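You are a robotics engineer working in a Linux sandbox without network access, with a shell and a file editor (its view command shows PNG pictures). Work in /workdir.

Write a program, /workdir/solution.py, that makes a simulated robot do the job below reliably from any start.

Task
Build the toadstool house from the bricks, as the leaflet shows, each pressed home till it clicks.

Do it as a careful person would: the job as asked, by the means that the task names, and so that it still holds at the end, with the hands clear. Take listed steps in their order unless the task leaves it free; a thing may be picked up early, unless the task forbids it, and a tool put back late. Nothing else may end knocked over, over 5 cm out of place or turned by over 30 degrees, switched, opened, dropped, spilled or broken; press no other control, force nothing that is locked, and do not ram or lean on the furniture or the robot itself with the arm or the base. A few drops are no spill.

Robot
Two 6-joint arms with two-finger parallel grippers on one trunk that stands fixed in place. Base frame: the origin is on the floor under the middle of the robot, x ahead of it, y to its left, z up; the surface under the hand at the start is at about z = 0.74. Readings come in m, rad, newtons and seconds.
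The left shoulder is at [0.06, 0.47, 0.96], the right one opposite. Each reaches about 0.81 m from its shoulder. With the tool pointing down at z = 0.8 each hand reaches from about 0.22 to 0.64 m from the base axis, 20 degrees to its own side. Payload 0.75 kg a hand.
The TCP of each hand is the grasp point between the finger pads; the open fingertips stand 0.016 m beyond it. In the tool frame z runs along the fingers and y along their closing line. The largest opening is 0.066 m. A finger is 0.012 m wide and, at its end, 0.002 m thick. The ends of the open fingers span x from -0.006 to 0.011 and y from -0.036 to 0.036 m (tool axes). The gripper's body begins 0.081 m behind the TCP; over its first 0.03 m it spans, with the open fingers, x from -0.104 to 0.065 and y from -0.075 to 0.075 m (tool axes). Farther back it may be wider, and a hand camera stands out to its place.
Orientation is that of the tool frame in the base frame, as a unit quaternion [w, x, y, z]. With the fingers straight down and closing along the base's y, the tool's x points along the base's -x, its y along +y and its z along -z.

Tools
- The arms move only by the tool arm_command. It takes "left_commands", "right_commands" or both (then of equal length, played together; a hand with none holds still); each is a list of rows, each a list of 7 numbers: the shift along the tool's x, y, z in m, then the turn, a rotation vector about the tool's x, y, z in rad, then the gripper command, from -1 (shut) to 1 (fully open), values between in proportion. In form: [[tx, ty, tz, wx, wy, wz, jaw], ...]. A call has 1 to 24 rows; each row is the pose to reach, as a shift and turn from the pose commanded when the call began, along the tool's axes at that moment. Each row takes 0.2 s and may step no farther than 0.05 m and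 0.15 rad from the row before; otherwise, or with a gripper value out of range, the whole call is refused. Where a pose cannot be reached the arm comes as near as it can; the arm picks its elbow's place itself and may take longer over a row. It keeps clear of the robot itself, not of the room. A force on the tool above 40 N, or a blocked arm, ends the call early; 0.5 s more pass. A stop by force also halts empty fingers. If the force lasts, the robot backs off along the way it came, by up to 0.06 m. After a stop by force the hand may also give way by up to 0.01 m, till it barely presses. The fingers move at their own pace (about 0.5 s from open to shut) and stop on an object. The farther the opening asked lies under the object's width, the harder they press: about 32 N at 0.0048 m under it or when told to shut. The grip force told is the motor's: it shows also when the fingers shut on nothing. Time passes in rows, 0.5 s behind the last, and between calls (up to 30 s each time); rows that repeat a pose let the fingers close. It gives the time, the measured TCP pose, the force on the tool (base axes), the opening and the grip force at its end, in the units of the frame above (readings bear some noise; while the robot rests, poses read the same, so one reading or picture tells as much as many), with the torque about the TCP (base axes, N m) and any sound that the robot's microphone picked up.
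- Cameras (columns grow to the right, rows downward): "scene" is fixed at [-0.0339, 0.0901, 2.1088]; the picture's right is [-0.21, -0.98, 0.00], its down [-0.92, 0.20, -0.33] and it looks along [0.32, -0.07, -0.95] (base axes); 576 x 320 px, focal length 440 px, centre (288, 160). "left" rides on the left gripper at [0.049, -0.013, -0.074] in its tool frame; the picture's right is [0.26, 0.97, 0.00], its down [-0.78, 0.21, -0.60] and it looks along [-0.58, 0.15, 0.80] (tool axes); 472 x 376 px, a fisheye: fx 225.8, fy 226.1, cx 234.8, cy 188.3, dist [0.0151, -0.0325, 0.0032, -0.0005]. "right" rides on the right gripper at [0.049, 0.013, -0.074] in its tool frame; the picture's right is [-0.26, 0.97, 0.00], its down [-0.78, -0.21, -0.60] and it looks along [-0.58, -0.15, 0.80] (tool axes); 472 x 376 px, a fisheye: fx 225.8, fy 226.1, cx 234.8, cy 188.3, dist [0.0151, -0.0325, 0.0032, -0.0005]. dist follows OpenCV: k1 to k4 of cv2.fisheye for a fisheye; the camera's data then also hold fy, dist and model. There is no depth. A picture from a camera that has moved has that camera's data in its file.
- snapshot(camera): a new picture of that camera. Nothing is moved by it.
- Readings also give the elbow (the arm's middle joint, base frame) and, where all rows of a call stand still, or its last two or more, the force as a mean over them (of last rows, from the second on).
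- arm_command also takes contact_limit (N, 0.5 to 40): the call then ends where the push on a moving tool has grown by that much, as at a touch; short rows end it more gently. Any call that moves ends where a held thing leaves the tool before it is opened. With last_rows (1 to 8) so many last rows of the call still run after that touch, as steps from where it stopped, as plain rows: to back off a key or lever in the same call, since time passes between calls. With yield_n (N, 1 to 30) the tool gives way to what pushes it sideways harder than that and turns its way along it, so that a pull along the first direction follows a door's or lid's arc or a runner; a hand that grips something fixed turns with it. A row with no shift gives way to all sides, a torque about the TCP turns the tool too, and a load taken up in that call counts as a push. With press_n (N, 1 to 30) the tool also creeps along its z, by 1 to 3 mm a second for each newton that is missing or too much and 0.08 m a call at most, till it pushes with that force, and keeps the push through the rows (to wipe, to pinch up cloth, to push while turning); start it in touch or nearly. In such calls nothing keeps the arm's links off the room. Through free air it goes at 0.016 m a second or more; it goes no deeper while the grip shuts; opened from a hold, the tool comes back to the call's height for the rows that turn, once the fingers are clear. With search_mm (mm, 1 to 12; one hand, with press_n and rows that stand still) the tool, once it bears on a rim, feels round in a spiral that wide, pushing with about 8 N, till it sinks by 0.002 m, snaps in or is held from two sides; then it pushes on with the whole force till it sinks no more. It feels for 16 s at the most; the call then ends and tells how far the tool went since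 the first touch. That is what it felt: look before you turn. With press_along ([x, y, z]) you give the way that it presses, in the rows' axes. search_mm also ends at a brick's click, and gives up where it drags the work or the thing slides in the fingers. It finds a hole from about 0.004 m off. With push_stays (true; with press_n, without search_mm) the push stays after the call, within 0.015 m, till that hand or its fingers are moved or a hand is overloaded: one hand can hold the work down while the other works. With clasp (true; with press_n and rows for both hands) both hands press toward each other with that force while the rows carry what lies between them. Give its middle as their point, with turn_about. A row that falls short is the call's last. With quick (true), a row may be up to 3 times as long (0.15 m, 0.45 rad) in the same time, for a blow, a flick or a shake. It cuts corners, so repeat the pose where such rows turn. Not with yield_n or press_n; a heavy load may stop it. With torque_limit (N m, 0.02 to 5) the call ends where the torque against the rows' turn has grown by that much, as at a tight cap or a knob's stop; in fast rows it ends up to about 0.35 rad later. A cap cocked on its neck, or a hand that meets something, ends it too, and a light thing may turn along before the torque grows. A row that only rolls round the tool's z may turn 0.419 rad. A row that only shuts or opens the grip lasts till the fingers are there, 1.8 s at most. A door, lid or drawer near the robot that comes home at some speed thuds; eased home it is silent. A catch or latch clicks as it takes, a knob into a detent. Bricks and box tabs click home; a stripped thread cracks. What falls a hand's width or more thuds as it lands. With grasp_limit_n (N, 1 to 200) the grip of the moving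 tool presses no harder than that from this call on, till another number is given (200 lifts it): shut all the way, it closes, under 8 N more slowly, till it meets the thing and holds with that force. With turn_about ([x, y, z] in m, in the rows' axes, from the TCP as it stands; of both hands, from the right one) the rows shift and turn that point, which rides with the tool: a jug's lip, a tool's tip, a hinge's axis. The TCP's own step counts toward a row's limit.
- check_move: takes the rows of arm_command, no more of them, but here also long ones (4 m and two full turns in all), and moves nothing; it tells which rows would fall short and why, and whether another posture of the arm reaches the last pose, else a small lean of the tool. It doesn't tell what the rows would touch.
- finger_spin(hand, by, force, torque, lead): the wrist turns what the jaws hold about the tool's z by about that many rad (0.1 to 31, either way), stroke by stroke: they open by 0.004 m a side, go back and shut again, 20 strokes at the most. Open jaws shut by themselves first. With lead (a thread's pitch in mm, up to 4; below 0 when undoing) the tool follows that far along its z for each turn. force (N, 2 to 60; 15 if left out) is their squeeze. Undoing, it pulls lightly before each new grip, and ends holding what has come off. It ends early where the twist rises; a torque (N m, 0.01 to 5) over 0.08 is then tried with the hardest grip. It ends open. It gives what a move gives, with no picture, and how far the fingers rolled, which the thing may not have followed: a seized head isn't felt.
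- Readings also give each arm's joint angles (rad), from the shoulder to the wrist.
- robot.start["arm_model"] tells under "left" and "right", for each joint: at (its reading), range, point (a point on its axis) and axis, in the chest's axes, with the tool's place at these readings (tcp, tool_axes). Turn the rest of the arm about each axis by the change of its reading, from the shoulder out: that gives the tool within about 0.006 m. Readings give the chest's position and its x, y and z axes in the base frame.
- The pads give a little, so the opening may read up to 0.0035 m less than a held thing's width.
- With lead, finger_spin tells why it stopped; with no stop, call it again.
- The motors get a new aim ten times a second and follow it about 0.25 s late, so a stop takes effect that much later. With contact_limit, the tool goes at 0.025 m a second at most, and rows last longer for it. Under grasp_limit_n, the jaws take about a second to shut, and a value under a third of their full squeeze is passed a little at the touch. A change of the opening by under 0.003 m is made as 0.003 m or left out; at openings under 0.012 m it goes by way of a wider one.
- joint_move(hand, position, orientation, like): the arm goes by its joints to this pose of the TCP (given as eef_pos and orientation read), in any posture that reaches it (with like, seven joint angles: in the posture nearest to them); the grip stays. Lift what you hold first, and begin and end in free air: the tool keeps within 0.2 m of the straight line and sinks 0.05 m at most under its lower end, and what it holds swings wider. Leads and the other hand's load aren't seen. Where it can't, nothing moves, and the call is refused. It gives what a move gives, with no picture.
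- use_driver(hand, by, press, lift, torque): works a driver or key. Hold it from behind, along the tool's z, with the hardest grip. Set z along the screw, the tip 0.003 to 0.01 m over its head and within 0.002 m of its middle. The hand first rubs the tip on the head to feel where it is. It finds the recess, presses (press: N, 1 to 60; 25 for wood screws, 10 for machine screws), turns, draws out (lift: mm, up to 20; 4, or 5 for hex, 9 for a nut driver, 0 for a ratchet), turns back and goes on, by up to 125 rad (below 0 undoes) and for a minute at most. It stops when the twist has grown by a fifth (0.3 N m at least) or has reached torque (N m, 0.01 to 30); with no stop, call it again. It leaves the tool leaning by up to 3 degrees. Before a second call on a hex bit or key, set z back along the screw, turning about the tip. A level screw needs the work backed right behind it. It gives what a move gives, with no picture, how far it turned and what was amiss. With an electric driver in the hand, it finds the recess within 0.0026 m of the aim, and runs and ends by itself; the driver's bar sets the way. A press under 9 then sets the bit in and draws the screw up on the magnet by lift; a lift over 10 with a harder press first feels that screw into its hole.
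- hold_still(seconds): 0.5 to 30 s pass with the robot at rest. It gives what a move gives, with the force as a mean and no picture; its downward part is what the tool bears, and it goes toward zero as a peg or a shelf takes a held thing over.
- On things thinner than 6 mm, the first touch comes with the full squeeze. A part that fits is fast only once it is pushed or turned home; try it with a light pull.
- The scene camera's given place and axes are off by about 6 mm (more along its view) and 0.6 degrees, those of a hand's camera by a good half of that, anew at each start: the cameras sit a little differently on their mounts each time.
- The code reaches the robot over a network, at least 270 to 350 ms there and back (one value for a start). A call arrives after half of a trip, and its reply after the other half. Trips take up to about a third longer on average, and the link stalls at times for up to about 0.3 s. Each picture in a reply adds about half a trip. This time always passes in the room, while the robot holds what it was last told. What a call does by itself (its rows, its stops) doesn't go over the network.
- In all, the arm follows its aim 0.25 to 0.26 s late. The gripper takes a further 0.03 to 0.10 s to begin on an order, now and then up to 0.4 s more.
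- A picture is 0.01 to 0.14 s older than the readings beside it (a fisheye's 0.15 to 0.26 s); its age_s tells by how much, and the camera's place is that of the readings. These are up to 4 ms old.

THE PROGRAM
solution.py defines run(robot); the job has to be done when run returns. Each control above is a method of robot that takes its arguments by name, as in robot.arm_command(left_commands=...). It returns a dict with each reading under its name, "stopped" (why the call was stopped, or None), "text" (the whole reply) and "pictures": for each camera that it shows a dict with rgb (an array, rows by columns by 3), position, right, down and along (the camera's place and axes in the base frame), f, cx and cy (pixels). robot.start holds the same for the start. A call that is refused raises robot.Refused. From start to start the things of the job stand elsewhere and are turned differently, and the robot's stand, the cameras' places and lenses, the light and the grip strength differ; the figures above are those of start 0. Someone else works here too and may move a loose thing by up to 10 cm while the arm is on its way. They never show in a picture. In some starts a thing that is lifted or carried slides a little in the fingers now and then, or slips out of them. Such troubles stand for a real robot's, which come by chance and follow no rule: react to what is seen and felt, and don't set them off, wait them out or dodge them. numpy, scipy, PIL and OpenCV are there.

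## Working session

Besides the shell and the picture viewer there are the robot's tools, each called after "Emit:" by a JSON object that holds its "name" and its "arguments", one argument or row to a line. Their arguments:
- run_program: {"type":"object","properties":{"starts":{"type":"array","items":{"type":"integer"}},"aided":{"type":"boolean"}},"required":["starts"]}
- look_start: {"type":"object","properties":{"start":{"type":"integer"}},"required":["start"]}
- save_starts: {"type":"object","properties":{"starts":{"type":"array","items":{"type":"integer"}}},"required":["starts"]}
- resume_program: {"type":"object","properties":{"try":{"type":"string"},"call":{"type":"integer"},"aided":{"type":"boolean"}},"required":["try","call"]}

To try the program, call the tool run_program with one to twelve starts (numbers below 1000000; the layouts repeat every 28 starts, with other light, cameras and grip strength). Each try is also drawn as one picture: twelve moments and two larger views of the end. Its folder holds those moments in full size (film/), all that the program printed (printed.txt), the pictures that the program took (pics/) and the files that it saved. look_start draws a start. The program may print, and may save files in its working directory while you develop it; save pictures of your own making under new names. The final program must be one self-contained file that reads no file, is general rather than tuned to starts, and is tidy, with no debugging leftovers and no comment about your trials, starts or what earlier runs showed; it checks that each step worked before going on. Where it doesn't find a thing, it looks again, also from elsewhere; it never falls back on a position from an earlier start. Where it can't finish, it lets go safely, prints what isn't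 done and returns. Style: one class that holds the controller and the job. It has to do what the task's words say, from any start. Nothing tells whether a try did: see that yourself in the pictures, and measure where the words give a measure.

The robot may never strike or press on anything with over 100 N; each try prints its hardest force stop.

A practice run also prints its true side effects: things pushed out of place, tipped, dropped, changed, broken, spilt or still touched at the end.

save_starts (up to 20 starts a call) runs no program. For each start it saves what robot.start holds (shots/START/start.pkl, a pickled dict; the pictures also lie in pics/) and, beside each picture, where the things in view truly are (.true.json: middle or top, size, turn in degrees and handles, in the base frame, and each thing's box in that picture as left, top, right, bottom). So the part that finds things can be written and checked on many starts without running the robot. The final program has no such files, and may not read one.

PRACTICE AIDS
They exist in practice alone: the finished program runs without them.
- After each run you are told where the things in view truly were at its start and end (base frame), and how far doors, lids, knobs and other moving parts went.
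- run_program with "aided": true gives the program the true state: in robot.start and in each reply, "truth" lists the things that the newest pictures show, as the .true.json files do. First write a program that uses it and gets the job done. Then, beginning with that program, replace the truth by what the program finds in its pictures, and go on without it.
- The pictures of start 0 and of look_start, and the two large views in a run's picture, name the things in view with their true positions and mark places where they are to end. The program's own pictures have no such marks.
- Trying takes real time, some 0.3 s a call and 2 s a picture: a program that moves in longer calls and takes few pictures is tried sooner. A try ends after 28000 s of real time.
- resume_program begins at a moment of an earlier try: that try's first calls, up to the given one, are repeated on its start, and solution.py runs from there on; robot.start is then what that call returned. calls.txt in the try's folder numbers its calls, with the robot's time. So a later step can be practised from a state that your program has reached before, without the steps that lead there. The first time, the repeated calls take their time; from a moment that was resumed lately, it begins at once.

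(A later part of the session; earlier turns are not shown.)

```bash
cd /workdir; ls; wc -l src/*; cat dev/mk.sh; cat dev/main.py; cat dev/dbg.py
```

```text
__pycache__
bak
dev
pics
runs
shots
solution.py
src
start0
    80 src/a_geometry.py
    83 src/b_shapes.py
   214 src/c_vision.py
   106 src/d_arm.py
   101 src/e_room.py
    79 src/f_find.py
   125 src/g_plan.py
   426 src/k_control.py
   673 src/l_job.py
  1887 total
#!/bin/sh
# mk.sh [run_dir call]
cd /workdir && cat src/[a-z]_*.py dev/dbg.py dev/main.py > solution.py
if [ -n "$2" ]; then echo "RESUME=($2,'$(base64 -w0 runs/$1/ck_$2.bin)')" >> solution.py; fi
if [ -n "$3" ]; then cat $3 >> solution.py; fi
python -m py_compile solution.py && wc solution.py


def run(robot):
    b=Builder(Spy(robot)); b.robot.b=b
    try:
        if RESUME:
            NCALL[0]=RESUME[0]; vars(b).update(pickle.loads(zlib.decompress(base64.b64decode(RESUME[1]))))
        else:
            b.prepare()
        b.build()
    finally:
        pickle.dump(LOG,open('log.pkl','wb'))


import pickle,time,base64,zlib,traceback
np.set_printoptions(precision=1,suppress=True,linewidth=220)
U=np.array([1e3]*3+[57.3]*3); LOG=[]; TXT=open('trace.txt','w'); NCALL=[0]; RESUME=None
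def dbg(*a): print('%d|'%NCALL[0],*a,file=TXT,flush=True)
def show(M): return str(M[:3,3]*1e3)+' '+str(np.degrees(turn_of(M)))
def ckpt(b):
    open('ck_%d.bin'%NCALL[0],'wb').write(zlib.compress(pickle.dumps({k:v for k,v in vars(b).items() if k not in('robot','reading')}))); return ''
class Spy:
    def __init__(s,r): s.r=r; s.b=None; s.start=r.start; s.Refused=r.Refused; s.truth=r.start.get('truth')
    def __getattr__(s,name):
        def f(**k):
            r=getattr(s.r,name)(**k); NCALL[0]+=1
            if name!='snapshot' and s.b: LOG.append((NCALL[0],{h:(r[h+'_joint angles'],r[h+'_eef_pos'],r[h+'_orientation'],r[h+'_wrist_force'],r[h+'_gripper_width'],None if s.b.arms[h].aim is None else list(s.b.arms[h].aim)) for h in SIDE}))
            if r.get('truth'): s.truth=r['truth']
            if r['stopped'] or r.get('heard'): dbg('**',name,r['stopped'],r.get('heard'))
            return r
        return f
```

```bash
cd /workdir; cat src/a_geometry* src/b_shapes* src/c_vision*
```

```text
"""Builds the toadstool house of the leaflet from toy bricks with two arms and their cameras."""
from itertools import islice
from types import SimpleNamespace as Record

import cv2
import numpy as np
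from scipy.spatial.transform import Rotation

TABLE = 0.74
PITCH, BRICK_H, PLATE_H = 0.016, 0.0192, 0.0064
STUD_H, STUD_R, HOLE_R = 0.0042, 0.0047, 0.0030
WIDE, FORCE_LIMIT = 0.066, 36
UP = np.array([0.0, 0.0, 1.0])
DOWN = np.diag([-1.0, 1.0, -1.0])


# ---------------------------------------------------------------- rigid motions

def turn(vector):
    return Rotation.from_rotvec(vector).as_matrix()


def turn_of(matrix):
    return Rotation.from_matrix(matrix[:3, :3]).as_rotvec()


def rot_y(angle):
    c, s = np.cos(angle), np.sin(angle)
    return np.array([[c, 0, s], [0, 1, 0], [-s, 0, c]])


def rot_z(angle):
    c, s = np.cos(angle), np.sin(angle)
    return np.array([[c, -s, 0], [s, c, 0], [0, 0, 1]])


def pose(rotation=np.eye(3), place=(0, 0, 0)):
    result = np.eye(4)
    result[:3, :3], result[:3, 3] = rotation, place
    return result


def shift(x=0.0, y=0.0, z=0.0):
    return pose(place=(x, y, z))


def on_table(xy, yaw):
    return pose(rot_z(yaw), (xy[0], xy[1], TABLE))


def inverse(frame):
    return pose(frame[:3, :3].T, -frame[:3, :3].T @ frame[:3, 3])


def apply(frame, points):
    return np.asarray(points) @ frame[:3, :3].T + frame[:3, 3]


def yaw_of(frame):
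    return np.arctan2(frame[1, 0], frame[0, 0])


def gap(a, b):
    """The shift and turn that take frame b to frame a, in the axes that both are given in."""
    return np.r_[a[:3, 3] - b[:3, 3], turn_of(a[:3, :3] @ b[:3, :3].T)]


def nudged(frame, step):
    return pose(turn(step[3:]) @ frame[:3, :3], frame[:3, 3] + step[:3])


def grid(*axes):
    return np.stack(np.meshgrid(*axes, indexing="ij"), -1).reshape(-1, len(axes))


def span(half, step):
    return np.arange(-np.floor(half / step + 1e-6), np.floor(half / step + 1e-6) + 1) * step


norm = np.linalg.norm


# ---------------------------------------------------------------- the bricks' shapes

EDGE, STUD, HOLE = 0, 1, 2


def make_shape(columns, rows, height, form="box"):
    """A brick about the middle of its foot: convex solids, edge samples and skin samples."""
    a, b, h = columns * PITCH / 2 - 1e-4, rows * PITCH / 2 - 1e-4, height
    studs = grid(np.arange(columns) - (columns - 1) / 2, np.arange(rows) - (rows - 1) / 2, [0]) * PITCH + h * UP
    edges, solids = [], []

    def line(p, q):
        p, q = np.array(p), np.array(q)
        count = max(1, int(norm(q - p) / 0.0025))
        edges.extend(np.r_[p + (q - p) * (i + 0.5) / count, (q - p) / norm(q - p), EDGE] for i in range(count))

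    def circle(centre, radius, count, role):
        for t in (np.arange(count) + 0.5) * 2 * np.pi / count:
            edges.append(np.r_[centre + radius * np.array([np.cos(t), np.sin(t), 0]), -np.sin(t), np.cos(t), 0, role])

    profile = [(-a, 0), (a, 0), (a, h), (-a, h)]
    if form == "slope":
        profile, studs = [(-a, 0), (a, 0), (a, 0.0067), (0, h), (-a, h)], studs[studs[:, 0] < 0]
    prisms, sides = [profile], list(zip(profile, profile[1:] + profile[:1]))
    if form == "arch":
        c = a - PITCH
        prisms = [[(x0, z), (x1, z), (x1, h), (x0, h)] for x0, x1, z in ((-a, -c, 0), (c, a, 0), (-c, c, 0.0128))]
        sides = sides[1:] + [((-a, 0), (-c, 0)), ((c, 0), (a, 0))]
    if form == "round":
        t = np.arange(16) * np.pi / 8
        solids.append(np.r_[np.c_[np.cos(t), np.sin(t), 0 * t, 0 * t - 0.985 * a], [[0, 0, -1, 0], [0, 0, 1, -h]]])
        for z in (0, h):
            circle(z * UP, a, 40, EDGE)
    else:
        for (x0, z0), (x1, z1) in sides:
            for y in (-b, b):
                line((x0, y, z0), (x1, y, z1))
        for x, z in profile:
            line((x, -b, z), (x, b, z))
        for prism in prisms:
            planes = [[0, 1, 0, -b], [0, -1, 0, -b]]
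            for (x0, z0), (x1, z1) in zip(prism, prism[1:] + prism[:1]):
                n = np.array([z1 - z0, x0 - x1]) / np.hypot(z1 - z0, x0 - x1)
                planes.append([n[0], 0, n[1], -n @ (x0, z0)])
            solids.append(np.array(planes))
    for stud in studs:
        circle(stud + STUD_H * UP, STUD_R, 10, STUD)
        circle(stud + STUD_H * UP, HOLE_R, 10, HOLE)
    edges = np.array(edges)
    edges[:, :3] *= 0.992 if form == "round" else 1
    inner = grid(span(a - 0.002, 0.0045), span(b - 0.002, 0.0045), np.arange(0.002, h, 0.005))
    inner = inner[np.any([(inner @ s[:, :3].T + s[:, 3]).max(1) < -0.001 for s in solids], 0)]
    ring = grid(span(a + 0.006, 0.003), span(b + 0.006, 0.003), [0.002, h])
    beyond = norm(ring[:, :2], axis=1) - a if form == "round" else (np.abs(ring[:, :2]) - (a, b)).max(1)
    return Record(half=np.array([a, b]), height=h, studs=studs, solids=solids, edges=edges, inner=inner,
                  ring=ring[(beyond > 0.0015) & (beyond < 0.0055)], corners=grid([-a, a], [-b, b], [0, h + STUD_H]),
                  period={"slope": 2 * np.pi}.get(form, np.pi / 2 if columns == rows else np.pi))


SHAPES = {"base": make_shape(8, 6, PLATE_H), "2x2": make_shape(2, 2, BRICK_H), "2x4": make_shape(4, 2, BRICK_H),
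          "flat": make_shape(4, 2, PLATE_H), "slope": make_shape(2, 2, BRICK_H, "slope"),
          "arch": make_shape(6, 2, BRICK_H, "arch"), "round": make_shape(2, 2, BRICK_H, "round")}


def hides(shape, frame, points, eye, through=False):
    """Which points the shape hides from the eye; with through, which sight lines meet it at all."""
    points, eye = apply(inverse(frame), points), apply(inverse(frame), eye)
    way = eye - points
    first = -9.0 if through else 0.0
    hidden = np.zeros(len(points), bool)
    for planes in shape.solids:
        rate = way @ planes[:, :3].T
        rate[np.abs(rate) < 1e-12] = 1e-12
        t = -(points @ planes[:, :3].T + planes[:, 3] + (-0.001 if through else 0.0002)) / rate
        hidden |= np.where(rate < 0, t, first).max(1).clip(first) < np.where(rate > 0, t, 1).min(1)
    for part in (0.15, 0.55, 0.95):
        t = (shape.height + STUD_H * part - points[:, 2]) / np.where(np.abs(way[:, 2]) < 1e-9, 1e-9, way[:, 2])
        at = points[:, :2] + t[:, None] * way[:, :2]
        near = (t > first) & (t < 1) & (np.abs(at) < shape.half + 0.001).all(1)
        hidden[near] |= (norm(at[near, None] - shape.studs[:, :2], axis=2) < STUD_R + 0.0004).any(1)
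    return hidden


# ---------------------------------------------------------------- pictures

HUES = {"red": (0, 26), "orange": (-49, 20), "yellow": (-86, 17), "green": (-153, 35), "blue": (122, 35)}
COLOURS = list(HUES) + ["white"]
WHITE = len(HUES)


def given_pose(picture):
    u, _, v = np.linalg.svd(np.stack([picture["right"], picture["down"], picture["along"]], 1))
    return pose(u @ v, picture["position"])


def project(view, points):
    lens, local = view.lens, apply(inverse(view.pose), points)
    if "dist" not in lens:
        return local[..., :2] / local[..., 2:] * lens["f"] + (lens["cx"], lens["cy"])
    radius = np.hypot(local[..., 0], local[..., 1]) + 1e-12
    angle = np.arctan2(radius, local[..., 2])
    scale = angle * np.polyval(np.r_[lens["dist"][::-1], 1], np.minimum(angle, 1.5) ** 2) / radius
    return local[..., :2] * scale[..., None] * (lens["f"], lens["fy"]) + (lens["cx"], lens["cy"])


def unproject(view, pixels, height):
    """Where the sight lines of the pixels meet the level plane at this height."""
    lens = view.lens
    flat = (np.asarray(pixels, float) - (lens["cx"], lens["cy"])) / (lens["f"], lens.get("fy", lens["f"]))
    way = np.concatenate([flat, np.ones_like(flat[..., :1])], -1)
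    if "dist" in lens:
        angle = radius = norm(flat, axis=-1, keepdims=True) + 1e-12
        for _ in range(5):
            angle = np.minimum(radius / np.polyval(np.r_[lens["dist"][::-1], 1], angle ** 2), 1.5)
        way = np.concatenate([flat / radius * np.sin(angle), np.cos(angle)], -1)
    way = way @ view.pose[:3, :3].T
    return view.pose[:3, 3] + way * (height - view.pose[2, 3]) / np.minimum(way[..., 2:], -1e-3)


def lookup(layer, pixels):
    rows = np.clip(pixels[..., 1] + 0.5, 0, layer.shape[0] - 1).astype(int)
    return layer[rows, np.clip(pixels[..., 0] + 0.5, 0, layer.shape[1] - 1).astype(int)]


def make_view(picture, camera=None):
    """A picture with its camera's pose, the parts of it that the robot covers, and its colour and edge layers."""
    view = Record(lens=picture, pose=given_pose(picture) if camera is None else camera)
    image = view.image = cv2.GaussianBlur(picture["rgb"].astype(np.float32), (0, 0), 0.7)
    top, low = image.max(2), image.min(2)
    pixels = grid(np.arange(image.shape[1], step=4), np.arange(image.shape[0], step=4))
    floor = unproject(view, pixels, TABLE)
    plain = lookup((low > 70) & (low > 0.5 * top), pixels)
    work = plain & (np.abs(floor[:, :2] - (0.43, 0.03)) < (0.17, 0.5)).all(1)
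    table = view.table = np.median(lookup(image, pixels[work if work.sum() > 200 else plain | ~plain.any()]), 0) + 1
    dark = (top < min(105, 0.52 * table.max())) & (top - low < 14 + 0.15 * top)
    dark = cv2.morphologyEx(dark.astype(np.uint8), cv2.MORPH_OPEN, np.ones((3, 3), np.uint8))
    _, labels, stats, _ = cv2.connectedComponentsWithStats(dark)
    robot = (stats[:, 4] > 600)[labels] & (labels > 0)
    view.clear = cv2.dilate(robot.astype(np.uint8), np.ones((7, 7), np.uint8)) == 0
    view.clear[:3] = view.clear[-3:] = view.clear[:, :3] = view.clear[:, -3:] = False
    logs = np.log(image / table + 0.06)
    redness, blueness = logs[..., 0] - logs[..., 1], logs[..., 2] - logs[..., 1]
    chroma, hue = np.hypot(redness, blueness), np.degrees(np.arctan2(blueness, redness))
    strong = np.clip((chroma - 0.3) / 0.25, 0, 1)
    layers = [strong * (np.abs((hue - middle + 180) % 360 - 180) < half) for middle, half in HUES.values()]
    view.pale = (0.9 * blueness - 0.4 * redness) * (1 - strong)
    layers.append(np.clip(view.pale / 0.11, 0, 1))
    view.colours = np.stack(layers, 2).astype(np.float32)
    gx, gy = (cv2.Sobel(image, cv2.CV_32F, *order) / 8 for order in ((1, 0), (0, 1)))
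    power = (gx * gx + gy * gy).sum(2, keepdims=True)
    view.grain = np.stack([(gx * gx - gy * gy).sum(2), 2 * (gx * gy).sum(2)], 2) / (power + 5.0 ** 2)
    return view


def unhidden(view, points, solids, through=False):
    keep = np.ones(len(points), bool)
    for kind, frame in solids:
        keep[keep] = ~hides(SHAPES[kind], frame, points[keep], view.pose[:3, 3], through)
    return keep


def visible_edges(view, parts, frame, others, masked=True):
    """Rows of point and direction in the frame's axes, role and colour, of the edges that the camera can see."""
    edges = np.vstack([np.c_[apply(p.pose, e[:, :3]), e[:, 3:6] @ p.pose[:3, :3].T, e[:, 6],
                             np.full(len(e), COLOURS.index(p.colour))] for p in parts for e in [SHAPES[p.kind].edges]])
    if masked:
        edges = edges[lookup(view.clear, project(view, apply(frame, edges[:, :3])))]
    return edges[unhidden(view, apply(frame, edges[:, :3]), [(p.kind, frame @ p.pose) for p in parts] + list(others))]


def across(view, frame, edges):
    """The edge samples in the room and in the picture, and their normals there (inward on a circle)."""
    points = apply(frame, edges[:, :3])
    pixels = project(view, points)
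    along = project(view, points + 1e-4 * edges[:, 3:6] @ frame[:3, :3].T) - pixels
    return points, pixels, along[:, ::-1] * (1, -1) / (norm(along, axis=1, keepdims=True) + 1e-12)


def tinted(view, values, colours):
    """Which of each row's pixel values have some of that row's colour."""
    hues = np.radians([middle for middle, _ in HUES.values()] + [0])[colours, None]
    red, green, blue = np.moveaxis(np.log(values / view.table + 0.06), 2, 0)
    return ((red - green) * np.cos(hues) + (blue - green) * np.sin(hues) > 0.12) | (colours == WHITE)[:, None]


def edge_offsets(view, pixels, normals, edges, reach):
    """How far along its normal each sample's edge lies in the picture, and how much to trust that."""
    steps, roles = span(reach + 0.5, 0.5), edges[:, 6]
    at = (pixels[:, None] + steps[:, None] * normals[:, None]).astype(np.float32)
    profile = cv2.remap(view.image, at[..., 0], at[..., 1], cv2.INTER_LINEAR, borderMode=cv2.BORDER_REPLICATE)
    slope, steps = profile[:, 2:] - profile[:, :-2], steps[1:-1]
    signed = slope.sum(2) / np.sqrt(3) * np.where(roles == HOLE, -1, 1)[:, None]
    power = np.where(roles[:, None] == EDGE, norm(slope, axis=2), signed.clip(0))
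    left, middle, right = power[:, :-2], power[:, 1:-1], power[:, 2:]
    merit = ((middle >= left) & (middle > right)) * np.sqrt(middle) * np.exp(-0.72 * (steps[1:-1] / reach) ** 2)
    merit *= tinted(view, profile[:, 2:-2], edges[:, 7].astype(int)) | (roles != EDGE)[:, None]
    best = (np.arange(len(pixels)), merit.argmax(1))
    left, middle, right = left[best], middle[best], right[best]
    offsets = steps[1:-1][best[1]] + 0.25 * (left - right) / np.minimum(left - 2 * middle + right, -1e-6)
    faint = min(8.0, 0.045 * view.table.mean())
    return offsets.clip(-reach, reach), (merit[best] > 0) * middle ** 2 / (middle ** 2 + faint ** 2)


def fit_edges(view, edges_at, frame, spread, reaches=(4, 3, 2, 2, 1.5)):
    """Moves the frame till its edges lie on those of the picture; spread is its doubt along and about its axes."""
    start, edges = frame, None
    axes = np.kron(np.eye(2), start[:3, :3])
    prior = axes @ np.diag(np.asarray(spread, float) ** -2) @ axes.T
    for index, reach in enumerate(reaches):
        edges = edges_at(frame) if index % 2 == 0 else edges
        if len(edges) < 12:
            return Record(pose=start, match=0.0, count=0, information=np.zeros((6, 6)))
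        points, pixels, normals = across(view, frame, edges)
        offsets, trust = edge_offsets(view, pixels, normals, edges, reach)
        rates = np.stack([((project(view, points + 1e-5 * d) - pixels) * normals).sum(1) * 1e5 for d in np.eye(3)], 1)
        rates = np.c_[rates, np.cross(points - frame[:3, 3], rates)]
        step = np.zeros(6)
        for power in (1, 1, 2, 2):
            weights = trust / (1 + ((offsets - rates @ step) / (0.25 * reach)) ** 2) ** power
            information = rates.T @ (rates * weights[:, None])
            step = np.linalg.solve(information + prior, rates.T @ (weights * offsets) - prior @ gap(frame, start))
        frame = nudged(frame, step)
    match = float(np.mean(trust * (np.abs(offsets - rates @ step) < 0.8)))
    return Record(pose=frame, match=match, count=len(edges), information=information)


def colour_samples(view, parts, frame, others):
    """Points, in the frame's axes, that should show a part's colour (weight above 0) or should not (below 0)."""
    points, colours, weights = [], [], []
    solids = [(p.kind, frame @ p.pose) for p in parts]
    for index, part in enumerate(parts):
        shape = SHAPES[part.kind]
        rest = solids[:index] + solids[index + 1:] + list(others)
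        inner, ring = apply(part.pose, shape.inner), apply(part.pose, shape.ring)
        inner = inner[unhidden(view, apply(frame, inner), rest)]
        ring = ring[unhidden(view, apply(frame, ring), solids + list(others), through=True)]
        for chosen, sign in ((inner, 1.0), (ring, -1.0)):
            points.append(chosen)
            colours += [COLOURS.index(part.colour)] * len(chosen)
            weights += [sign] * len(chosen)
    return np.vstack(points), np.array(colours, int), np.array(weights)


def colour_score(view, samples, frame, moves):
    """For each shift of the frame: the share of right colour within the outline, less that just outside it."""
    points, colours, signs = samples
    pixels = project(view, apply(frame, points) + moves[:, None])
    shown = np.take_along_axis(lookup(view.colours, pixels), colours[None, :, None], 2)[..., 0]
    clear = lookup(view.clear, pixels)
    inside, outside = (((shown * clear) @ side) / np.maximum(clear @ side, 0.35 * side.sum() + 1)
                       for side in (1.0 * (signs > 0), 1.0 * (signs < 0)))
    return inside - outside


def thinned(count, most):
    return np.random.default_rng(0).permutation(count)[:most]


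def search(view, parts, guess, reach, yaws, others=(), keep=2):
    """The likeliest frames within reach of the guess, turned by any of the yaws, by colour and run of the edges."""
    step = max(0.002, reach / 12)
    moves = grid(span(reach, step), span(reach, step), [0])
    blur = 0.5 * step * view.lens["f"] / norm(guess[:3, 3] - view.pose[:3, 3])
    grain = cv2.GaussianBlur(view.grain * view.clear[..., None], (0, 0), max(blur, 0.5))
    found = []
    for yaw in yaws:
        frame = pose(rot_z(yaw) @ guess[:3, :3], guess[:3, 3])
        edges = visible_edges(view, parts, frame, others, masked=False)
        points, _, normals = across(view, frame, edges[thinned(len(edges), 260)])
        doubled = np.c_[normals[:, 0] ** 2 - normals[:, 1] ** 2, 2 * normals.prod(1)]
        score = (lookup(grain, project(view, points + moves[:, None])) * doubled).sum((1, 2)) / max(len(points), 1)
        samples = colour_samples(view, parts, frame, others)
        score += 0.6 * colour_score(view, [s[thinned(len(s), 260)] for s in samples], frame, moves)
        found += [(score[i], moves[i], yaw) for i in np.argsort(-score)[:12]]
    best = []
    for _, move, yaw in sorted(found, key=lambda entry: -entry[0]):
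        if len(best) < keep and all(norm(move - m) > 3 * step or abs(yaw - y) > 0.4 for m, y in best):
            best.append((move, yaw))
    return [pose(rot_z(yaw) @ guess[:3, :3], guess[:3, 3] + move) for move, yaw in best]


def locate(view, parts, guesses, spread, others=(), masked=True):
    """The best fit of the parts from any of the guesses; its merit joins the edges' and the colours' match."""
    def edges_at(frame):
        return visible_edges(view, parts, frame, others, masked)

    fits = [fit_edges(view, edges_at, guess, spread, (5, 4, 3, 3, 2, 2, 1.5)) for guess in guesses]
    for fit in fits:
        fit.colour = colour_score(view, colour_samples(view, parts, fit.pose, others), fit.pose, np.zeros((1, 3)))[0]
        fit.merit = fit.match + 0.5 * fit.colour
    return max(fits, key=lambda fit: fit.merit)


def part(kind, colour, frame=np.eye(4)):
    return Record(kind=kind, colour=colour, pose=frame)
```

```bash
cd /workdir; cat src/d_arm* src/e_room* src/f_find* 
```

```text
# ---------------------------------------------------------------- the arms

SIDE = {"left": 1, "right": -1}
SHOULDER = {hand: np.array([0.06, 0.47 * side, 0.96]) for hand, side in SIDE.items()}
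PARKED = {hand: pose(DOWN, (0.3, 0.47 * side, 1.0)) for hand, side in SIDE.items()}
UPPER_ARM, FOREARM, HAND = np.array([0.0595, 0, 0.3]), 0.3, 0.1997
JOINT_LOW = np.array([-3.05, -1.815, 0.035, -3.05, -1.83, -3.05])
JOINT_HIGH = np.array([3.05, 1.2217, 2.62, 3.05, 2.199, 3.05])
CHEST, CHEST_FACING = np.array([0.179, 0, 0.833]), rot_y(-0.4)[:, 0]


def chain(hand, q):
    """The tool's frame at the joint angles (waist, shoulder, elbow, roll, wrist, spin), and its Jacobian."""
    waist = rot_z(q[0])
    elbow = SHOULDER[hand] + waist @ rot_y(q[1]) @ UPPER_ARM
    forearm = waist @ rot_y(q[1] + q[2])
    wrist = elbow + FOREARM * forearm[:, 2]
    rolled = forearm @ rot_z(q[3])
    tool = rolled @ rot_y(q[4]) @ rot_z(q[5])
    tip = wrist + HAND * tool[:, 2]
    axes = np.array([UP, waist[:, 1], waist[:, 1], forearm[:, 2], rolled[:, 1], tool[:, 2]])
    levers = tip - np.array([SHOULDER[hand], SHOULDER[hand], elbow, wrist, wrist, wrist])
    return pose(tool, tip), np.c_[np.cross(axes, levers), axes].T


def joints_for(hand, tool):
    """The joint angles, elbow up, for this frame of the tool; out of reach, the arm is stretched toward it."""
    wrist = tool[:3, 3] - HAND * tool[:3, 2] - SHOULDER[hand]
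    upper, crank = norm(UPPER_ARM), np.arctan2(UPPER_ARM[0], UPPER_ARM[2])
    cosine = (wrist @ wrist - upper ** 2 - FOREARM ** 2) / (2 * upper * FOREARM)
    bend, waist = np.arccos(np.clip(cosine, -1, 0.99)), np.arctan2(wrist[1], wrist[0])
    rise = np.arctan2(norm(wrist[:2]), wrist[2]) - np.arctan2(FOREARM * np.sin(bend), upper + FOREARM * np.cos(bend))
    rest = (rot_z(waist) @ rot_y(rise + bend)).T @ tool[:3, :3]
    return np.array([waist, rise - crank, bend + crank, np.arctan2(rest[1, 2], rest[0, 2]),
                     np.arccos(np.clip(rest[2, 2], -1, 1)), np.arctan2(rest[2, 1], -rest[2, 0])])


def body_margin(tool):
    """How far the rim of the gripper's body stays from the slanted plane that the robot keeps clear before its trunk."""
    return CHEST_FACING @ (apply(tool, -0.078 * UP) - CHEST) - 0.078 * norm(np.cross(CHEST_FACING, tool[:3, 2]))


def joint_margin(hand, tool):
    """How far, in rad, the joints stay from their ends, a stretched elbow, a straight wrist and the trunk."""
    q = joints_for(hand, tool)
    return min((q - JOINT_LOW).min(), (JOINT_HIGH - q).min(), q[2] - 0.4, q[4] - 0.15, 1.9 - abs(q[3]),
               6 * (body_margin(tool) - 0.012))


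def reading_pose(reading, hand):
    rotation = Rotation.from_quat(np.roll(reading[hand + "_orientation"], -1)).as_matrix()
    return pose(rotation, reading[hand + "_eef_pos"])


# The open fingers' tips in the tool's frame: the outline that the hand's camera sees of each.
FINGERTIP = np.array([[10.9, 43.6, 1], [9.05, 33, 16], [-1.25, 33, 16], [-6.6, 34.4, 1]]) / 1000


def camera_mount(picture, tool):
    """The camera's frame in the tool's, corrected by where the open fingertips show in its picture."""
    view, edges = make_view(picture), []
    for side in (-1, 1):
        corners = (FINGERTIP * (1, side, 1))[::-side]
        edges += [np.r_[a + (b - a) * t, (b - a) / norm(b - a), STUD, WHITE]
                  for a, b in zip(corners, corners[1:]) for t in np.linspace(0.15, 0.85, 8)]
    edges = np.array(edges)
    moves = grid(span(0.009, 0.001), span(0.009, 0.001), span(0.008, 0.002))
    normals = across(view, tool, edges)[2]
    pixels = project(view, apply(tool, edges[:, :3] + moves[:, None]))
    brightness = view.image.max(2)
    contrast = (lookup(brightness, pixels + 2 * normals) - lookup(brightness, pixels - 2 * normals)).clip(-30, 50)
    start = tool @ shift(*moves[contrast.mean(1).argmax()])
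    seen = fit_edges(view, lambda _: edges, start, [0.006] * 3 + [1e-5] * 3, (3, 2.5, 2, 2)).pose
    return inverse(seen) @ view.pose


# The joints' stiffness in N m/rad, and how far a joint's aim has to lead it to move it back or forth, in rad.
STIFFNESS = np.array([43, 265, 360, 37, 37, 10])


def usual_leads(hand, q):
    reach = norm(chain(hand, q)[0][:2, 3] - SHOULDER[hand][:2])
    return np.array([[-2.6, -12 - 72 * reach, -12, -0.5, -6.5, -3.6], [2.3, 5 - 20 * reach, 3.5, 1.0, 1.8, 2.2]]) / 1000


# How far an arm may truly be from its readings: joint offsets, sag with reach, the tool's seat, and a local rest.
ARM_DOUBT = np.array([0.02] + [0.03] * 7 + [0.002] * 3 + [0.007] * 3 + [0.0007] * 3 + [0.003] * 3)
LOCAL = slice(14, 20)


def true_tool(hand, q, errors):
    reach = norm(chain(hand, q)[0][:2, 3] - SHOULDER[hand][:2]) - 0.5
    tool = chain(hand, q + errors[:6] + reach * np.r_[0, errors[6:8], 0, 0, 0])[0]
    return nudged(tool @ nudged(np.eye(4), errors[8:14]), errors[LOCAL])


PAD, TIP = (0.002, 0, 0.011), (0.009, 0, 0.016)


def grasp_frame(x, y, tips, heading, lean):
    """The tool over a point, fingers leaning toward the heading, with their lowest corner at the height tips."""
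    tool = pose(rot_z(heading) @ rot_y(-lean) @ DOWN)
    pad, corner = apply(tool, [PAD, TIP])
    return shift(x - pad[0], y - pad[1], tips - corner[2]) @ tool


# ---------------------------------------------------------------- the room

CELL = 0.002
CELLS = grid(np.arange(-0.8, 0.8, CELL), np.arange(0, 1.1, CELL))[:, ::-1].reshape(800, 550, 2)
SHEET, SHEET_LEAN = np.array([0.425, 0.30]), np.radians(30)

# How dark the leaflet's print is, in squares of 0.02 m, row after row from its top.
PRINT = np.array([float(digit) for digit in """
    122222222122231000000 111221122112211111111 100110011112211111221 032112231235112311551 178715551343134412431
    000011221233123312331 215220024002412232112 004102231041114211411 025302541254115411541 035313531253125312531
    113221112111123331111 103110058410106888711 035310047810106998611 054410177710107999811 124311123411114555411""" if digit.isdigit()])

# The gripper's body, its camera and what lies behind them, as points in the tool's frame.
BODY = np.vstack([grid(np.linspace(-0.104, 0.065, 9), np.linspace(-0.075, 0.075, 8), [-0.078]),
                  grid([0.04, 0.055, 0.07], span(0.03, 0.015), [-0.069]), grid([0.085], span(0.03, 0.015), [-0.09]),
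                  grid(np.linspace(-0.13, 0.08, 8), span(0.06, 0.03), [-0.14]), grid(*[span(0.05, 0.025)] * 2, [-0.2])])


def cell_of(points):
    return (points[..., :2] - CELLS[0, 0]) / CELL


def hand_points(opening):
    across_, out, side, back = grid(np.linspace(0, 1, 4), [0, 0.5, 1], [-1, 1], np.linspace(0, 0.31, 10) ** 2).T
    x = (1 - across_) * (-0.002 - 0.36 * back) + across_ * (0.009 + 0.13 * back)
    y = side * (opening / 2 + out * np.minimum(0.003 + 0.6 * back, 0.042))
    return np.vstack([np.c_[x, y, 0.016 - back], BODY])


def clearance(heights, hand, tool, points):
    """How high the points that ride with the tool, and the forearm, stay above the map of heights."""
    wrist = tool[:3, 3] - HAND * tool[:3, 2]
    forearm = wrist + np.outer(np.linspace(0, 0.4, 10), (SHOULDER[hand] - wrist) * (1, 1, 0)) - 0.05 * UP
    points = np.vstack([apply(tool, points), forearm])
    return (points[:, 2] - lookup(heights, cell_of(points))).min()


def height_map(ground, solids, margin):
    """The heights of the ground and the solids on it, each grown sideways by the margin."""
    heights = ground.copy()
    for kind, frame in sorted(solids, key=lambda solid: apply(solid[1], SHAPES[solid[0]].corners)[:, 2].max()):
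        corners = apply(frame, SHAPES[kind].corners)
        cv2.fillConvexPoly(heights, cv2.convexHull(cell_of(corners).round().astype(np.int32)), corners[:, 2].max())
    size = 2 * round(margin / CELL) + 1
    return cv2.dilate(np.maximum(heights, ground), cv2.getStructuringElement(cv2.MORPH_ELLIPSE, (size, size)))


def is_free(heights, kind, frame):
    return lookup(heights, cell_of(apply(frame, SHAPES[kind].edges[::2, :3]))).max() < TABLE + 0.001


def stands_on(cells, kind, frame):
    return lookup(cells, cell_of(apply(frame, SHAPES[kind].corners))).all()


def table_corners(view, points):
    """Corners round these points of a table that faces the robot, as far to each side as the top is seen to run on."""
    nearest, far, corners = points[points[:, 0].argmin()], points[:, 0].max(), []
    for side in (-1, 1):
        aside = side * ((side * points[:, 1]).max() + np.arange(0, 0.24, 0.004))
        pixels = project(view, grid(np.linspace(nearest[0] + 0.03, far, 30), aside, [TABLE])).reshape(30, -1, 2)
        shade = np.log(lookup(view.image, pixels) + 20)
        change = np.abs(shade[:, 6:] - shade[:, :-6]).max(2) + ~lookup(view.clear, pixels[:, 6:])
        y = aside[max(np.r_[np.percentile(change, 65, axis=0) > 0.05, True].argmax() - 6, 0)]
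        corners += [(far, y), (nearest[0] + 0.005 + 0.08 * abs(y - nearest[1]), y)]
    return corners


def on_sheet(flat):
    """Points of the leaflet, given from its middle, in the frame of its lower edge."""
    up = flat[:, 1] + SHEET[1] / 2
    return np.c_[up * np.sin(SHEET_LEAN), flat[:, 0], up * np.cos(SHEET_LEAN)]


def ground_with(leaflet):
    behind, aside = np.moveaxis((CELLS - leaflet[:2, 3]) @ leaflet[:2, :2], 2, 0) + [[[0.008]], [[0]]]
    under = (behind > 0) & (behind < 0.35) & (np.abs(aside) < SHEET[0] / 2 + 0.012)
    return (TABLE + under * np.minimum(0.01 + behind / np.tan(SHEET_LEAN), 0.275)).astype(np.float32)


def find_leaflet(view):
    """The frame of the leaflet's lower edge, where the picture is most like its print, or None."""
    best, clear = on_table((0.7, 0.05), 0), view.clear.astype(np.float32)
    points = on_sheet(-grid(span(0.14, 0.02), span(0.2, 0.02))[:, ::-1])
    for reach, step, swing in ((0.33, 0.015, 0.75), (0.021, 0.003, 0.1)):
        blur = (0.005 + step / 4) * view.lens["f"] / norm(apply(best, points).mean(0) - view.pose[:3, 3])
        grey, share = (cv2.GaussianBlur(layer, (0, 0), blur) for layer in (view.image.min(2) * clear, clear))
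        moves, found = grid(span(reach, step), span(reach, step), [0]), []
        for frame in (best @ pose(rot_z(yaw)) for yaw in span(swing, swing / 10)):
            pixels = project(view, apply(frame, points) + moves[:, None])
            shown = lookup(clear, pixels)
            count = shown.sum(1, keepdims=True) + 1e-6
            seen, due = (shown * (values - (shown * values).sum(1, keepdims=True) / count)
                         for values in (-lookup(grey / (share + 1e-6), pixels), PRINT))
            score = (seen * due).sum(1) / (norm(seen, axis=1) * norm(due, axis=1) + 1) * np.sqrt(shown.mean(1))
            found.append((score.max(), shift(*moves[score.argmax()]) @ frame))
        score, best = max(found, key=lambda entry: entry[0])
    dbg('LEAFLET %.2f' % score, best[:2, 3] * 1e3, np.degrees(yaw_of(best)).round())
    return best if score > 0.6 else None


# ---------------------------------------------------------------- finding bricks

NEAR = 0.30


def outline(view, points, grow=0):
    """The part of the picture that a convex body with these corners covers."""
    a, b = np.triu_indices(len(points), 1)
    points = np.vstack([points[a] + t * (points[b] - points[a]) for t in np.linspace(0, 1, 5)])
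    mask = np.zeros(view.clear.shape, np.uint8)
    points = points[apply(inverse(view.pose), points)[:, 2] > 0.01]
    if len(points):
        hull = cv2.convexHull(project(view, points).round().astype(np.int32))
        cv2.fillConvexPoly(mask, hull, 1)
        cv2.polylines(mask, [hull], True, 1, 2 * grow + 1)
    return mask > 0


def patches(view, covered, reach):
    """Colour, place and area of each brick-sized patch within reach of the camera."""
    floor = np.dstack([CELLS[::2, ::2], np.full(CELLS[::2, ::2].shape[:2], TABLE + 0.012)])
    pixels = project(view, floor)
    ahead = apply(inverse(view.pose), floor)
    free = lookup(view.clear & ~covered, pixels) & (ahead[..., 2] > 0.3 * norm(ahead, axis=2))
    free &= (norm(ahead, axis=2) < reach + 0.06) & (np.abs(floor[..., :2] - (0.5, 0)) < (0.33, 0.68)).all(2)
    coloured = cv2.dilate(view.colours[..., :-1].max(2), np.ones((5, 5))) > 0.3
    usual = cv2.medianBlur((128 + 300 * view.pale).clip(0, 255).astype(np.uint8), 91) / 300 - 128 / 300
    needed = np.interp(view.image.max(2), (195, 245), (0.06, 0.028))
    white = (cv2.GaussianBlur(view.pale, (0, 0), 1) > usual.clip(-0.08, 0.04) + needed) & ~coloured
    found = []
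    for index, colour in enumerate(COLOURS):
        mask = (lookup(white if colour == "white" else view.colours[..., index] > 0.5, pixels) & free).astype(np.uint8)
        for operation in (cv2.MORPH_CLOSE, cv2.MORPH_OPEN):
            mask = cv2.morphologyEx(mask, operation, np.ones((3, 3), np.uint8))
        _, _, stats, middles = cv2.connectedComponentsWithStats(mask)
        for cells, middle in zip(stats[1:, 4], middles[1:]):
            place, area = np.r_[CELLS[0, 0] + 2 * CELL * middle, TABLE], cells * (2 * CELL) ** 2
            if 0.0005 < area < (0.02 if colour == "green" else 0.009) and norm(place - view.pose[:3, 3]) < reach:
                found.append(Record(colour=colour, place=place, area=area))
    return found


def share_shown(view, parts, frame):
    """How much of the parts' outline lies in the clear part of the picture."""
    return lookup(view.clear, project(view, apply(frame, SHAPES[parts[0].kind].ring))).mean()


def dark_holes(view, shape, frame):
    """The count of the studs whose holes show dark, less that of the studs that show none."""
    angles = np.arange(8) * np.pi / 4
    tops, rim = shape.studs + STUD_H * UP, 0.0043 * np.c_[np.cos(angles), np.sin(angles), 0 * angles]
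    holes, rims, grey = project(view, apply(frame, tops)), project(view, apply(frame, tops[:, None] + rim)), view.image.sum(2)
    contrast = 1 - lookup(grey, holes) / (np.median(lookup(grey, rims), 1) + 1)
    return (np.clip(contrast / 0.06, 0, 2) - 1) @ lookup(view.clear, holes)


def identify(view, parts, place, others):
    """The best fit of the parts, turned any way, near this place, with the evidence that it is they."""
    shape = SHAPES[parts[0].kind]
    yaws = np.arange(0, (shape.period if len(parts) == 1 else 2 * np.pi) - 0.01, np.pi / (12 if shape.half[0] < 0.04 else 20))
    guesses = search(view, parts, on_table(place, 0), 0.007 + 0.35 * shape.half[0], yaws, others)
    fit = locate(view, parts, guesses, [0.01, 0.01, 0.003, 0.03, 0.03, 0.2], others)
    fit.parts = parts
    fit.evidence = fit.count * (fit.match - 0.4) + 100 * fit.colour + 10 * dark_holes(view, shape, fit.pose)
    return fit


def stud_off(view, parts, frame, others):
    """Whether the colours' outline fits clearly better a stud farther, as where only the studs have been matched."""
    moves = grid(span(PITCH, PITCH), span(PITCH, PITCH), [0]) @ frame[:3, :3].T
    scores = colour_score(view, colour_samples(view, parts, frame, others), frame, moves)
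    return scores.max() > scores[4] + 0.1


def convincing(parts, fit):
    needed = 0.2 if any(p.colour == "white" for p in parts) else max(1.15 - fit.match, 0.45)
    return fit.count > 40 and fit.match > 0.38 and fit.colour > needed
```

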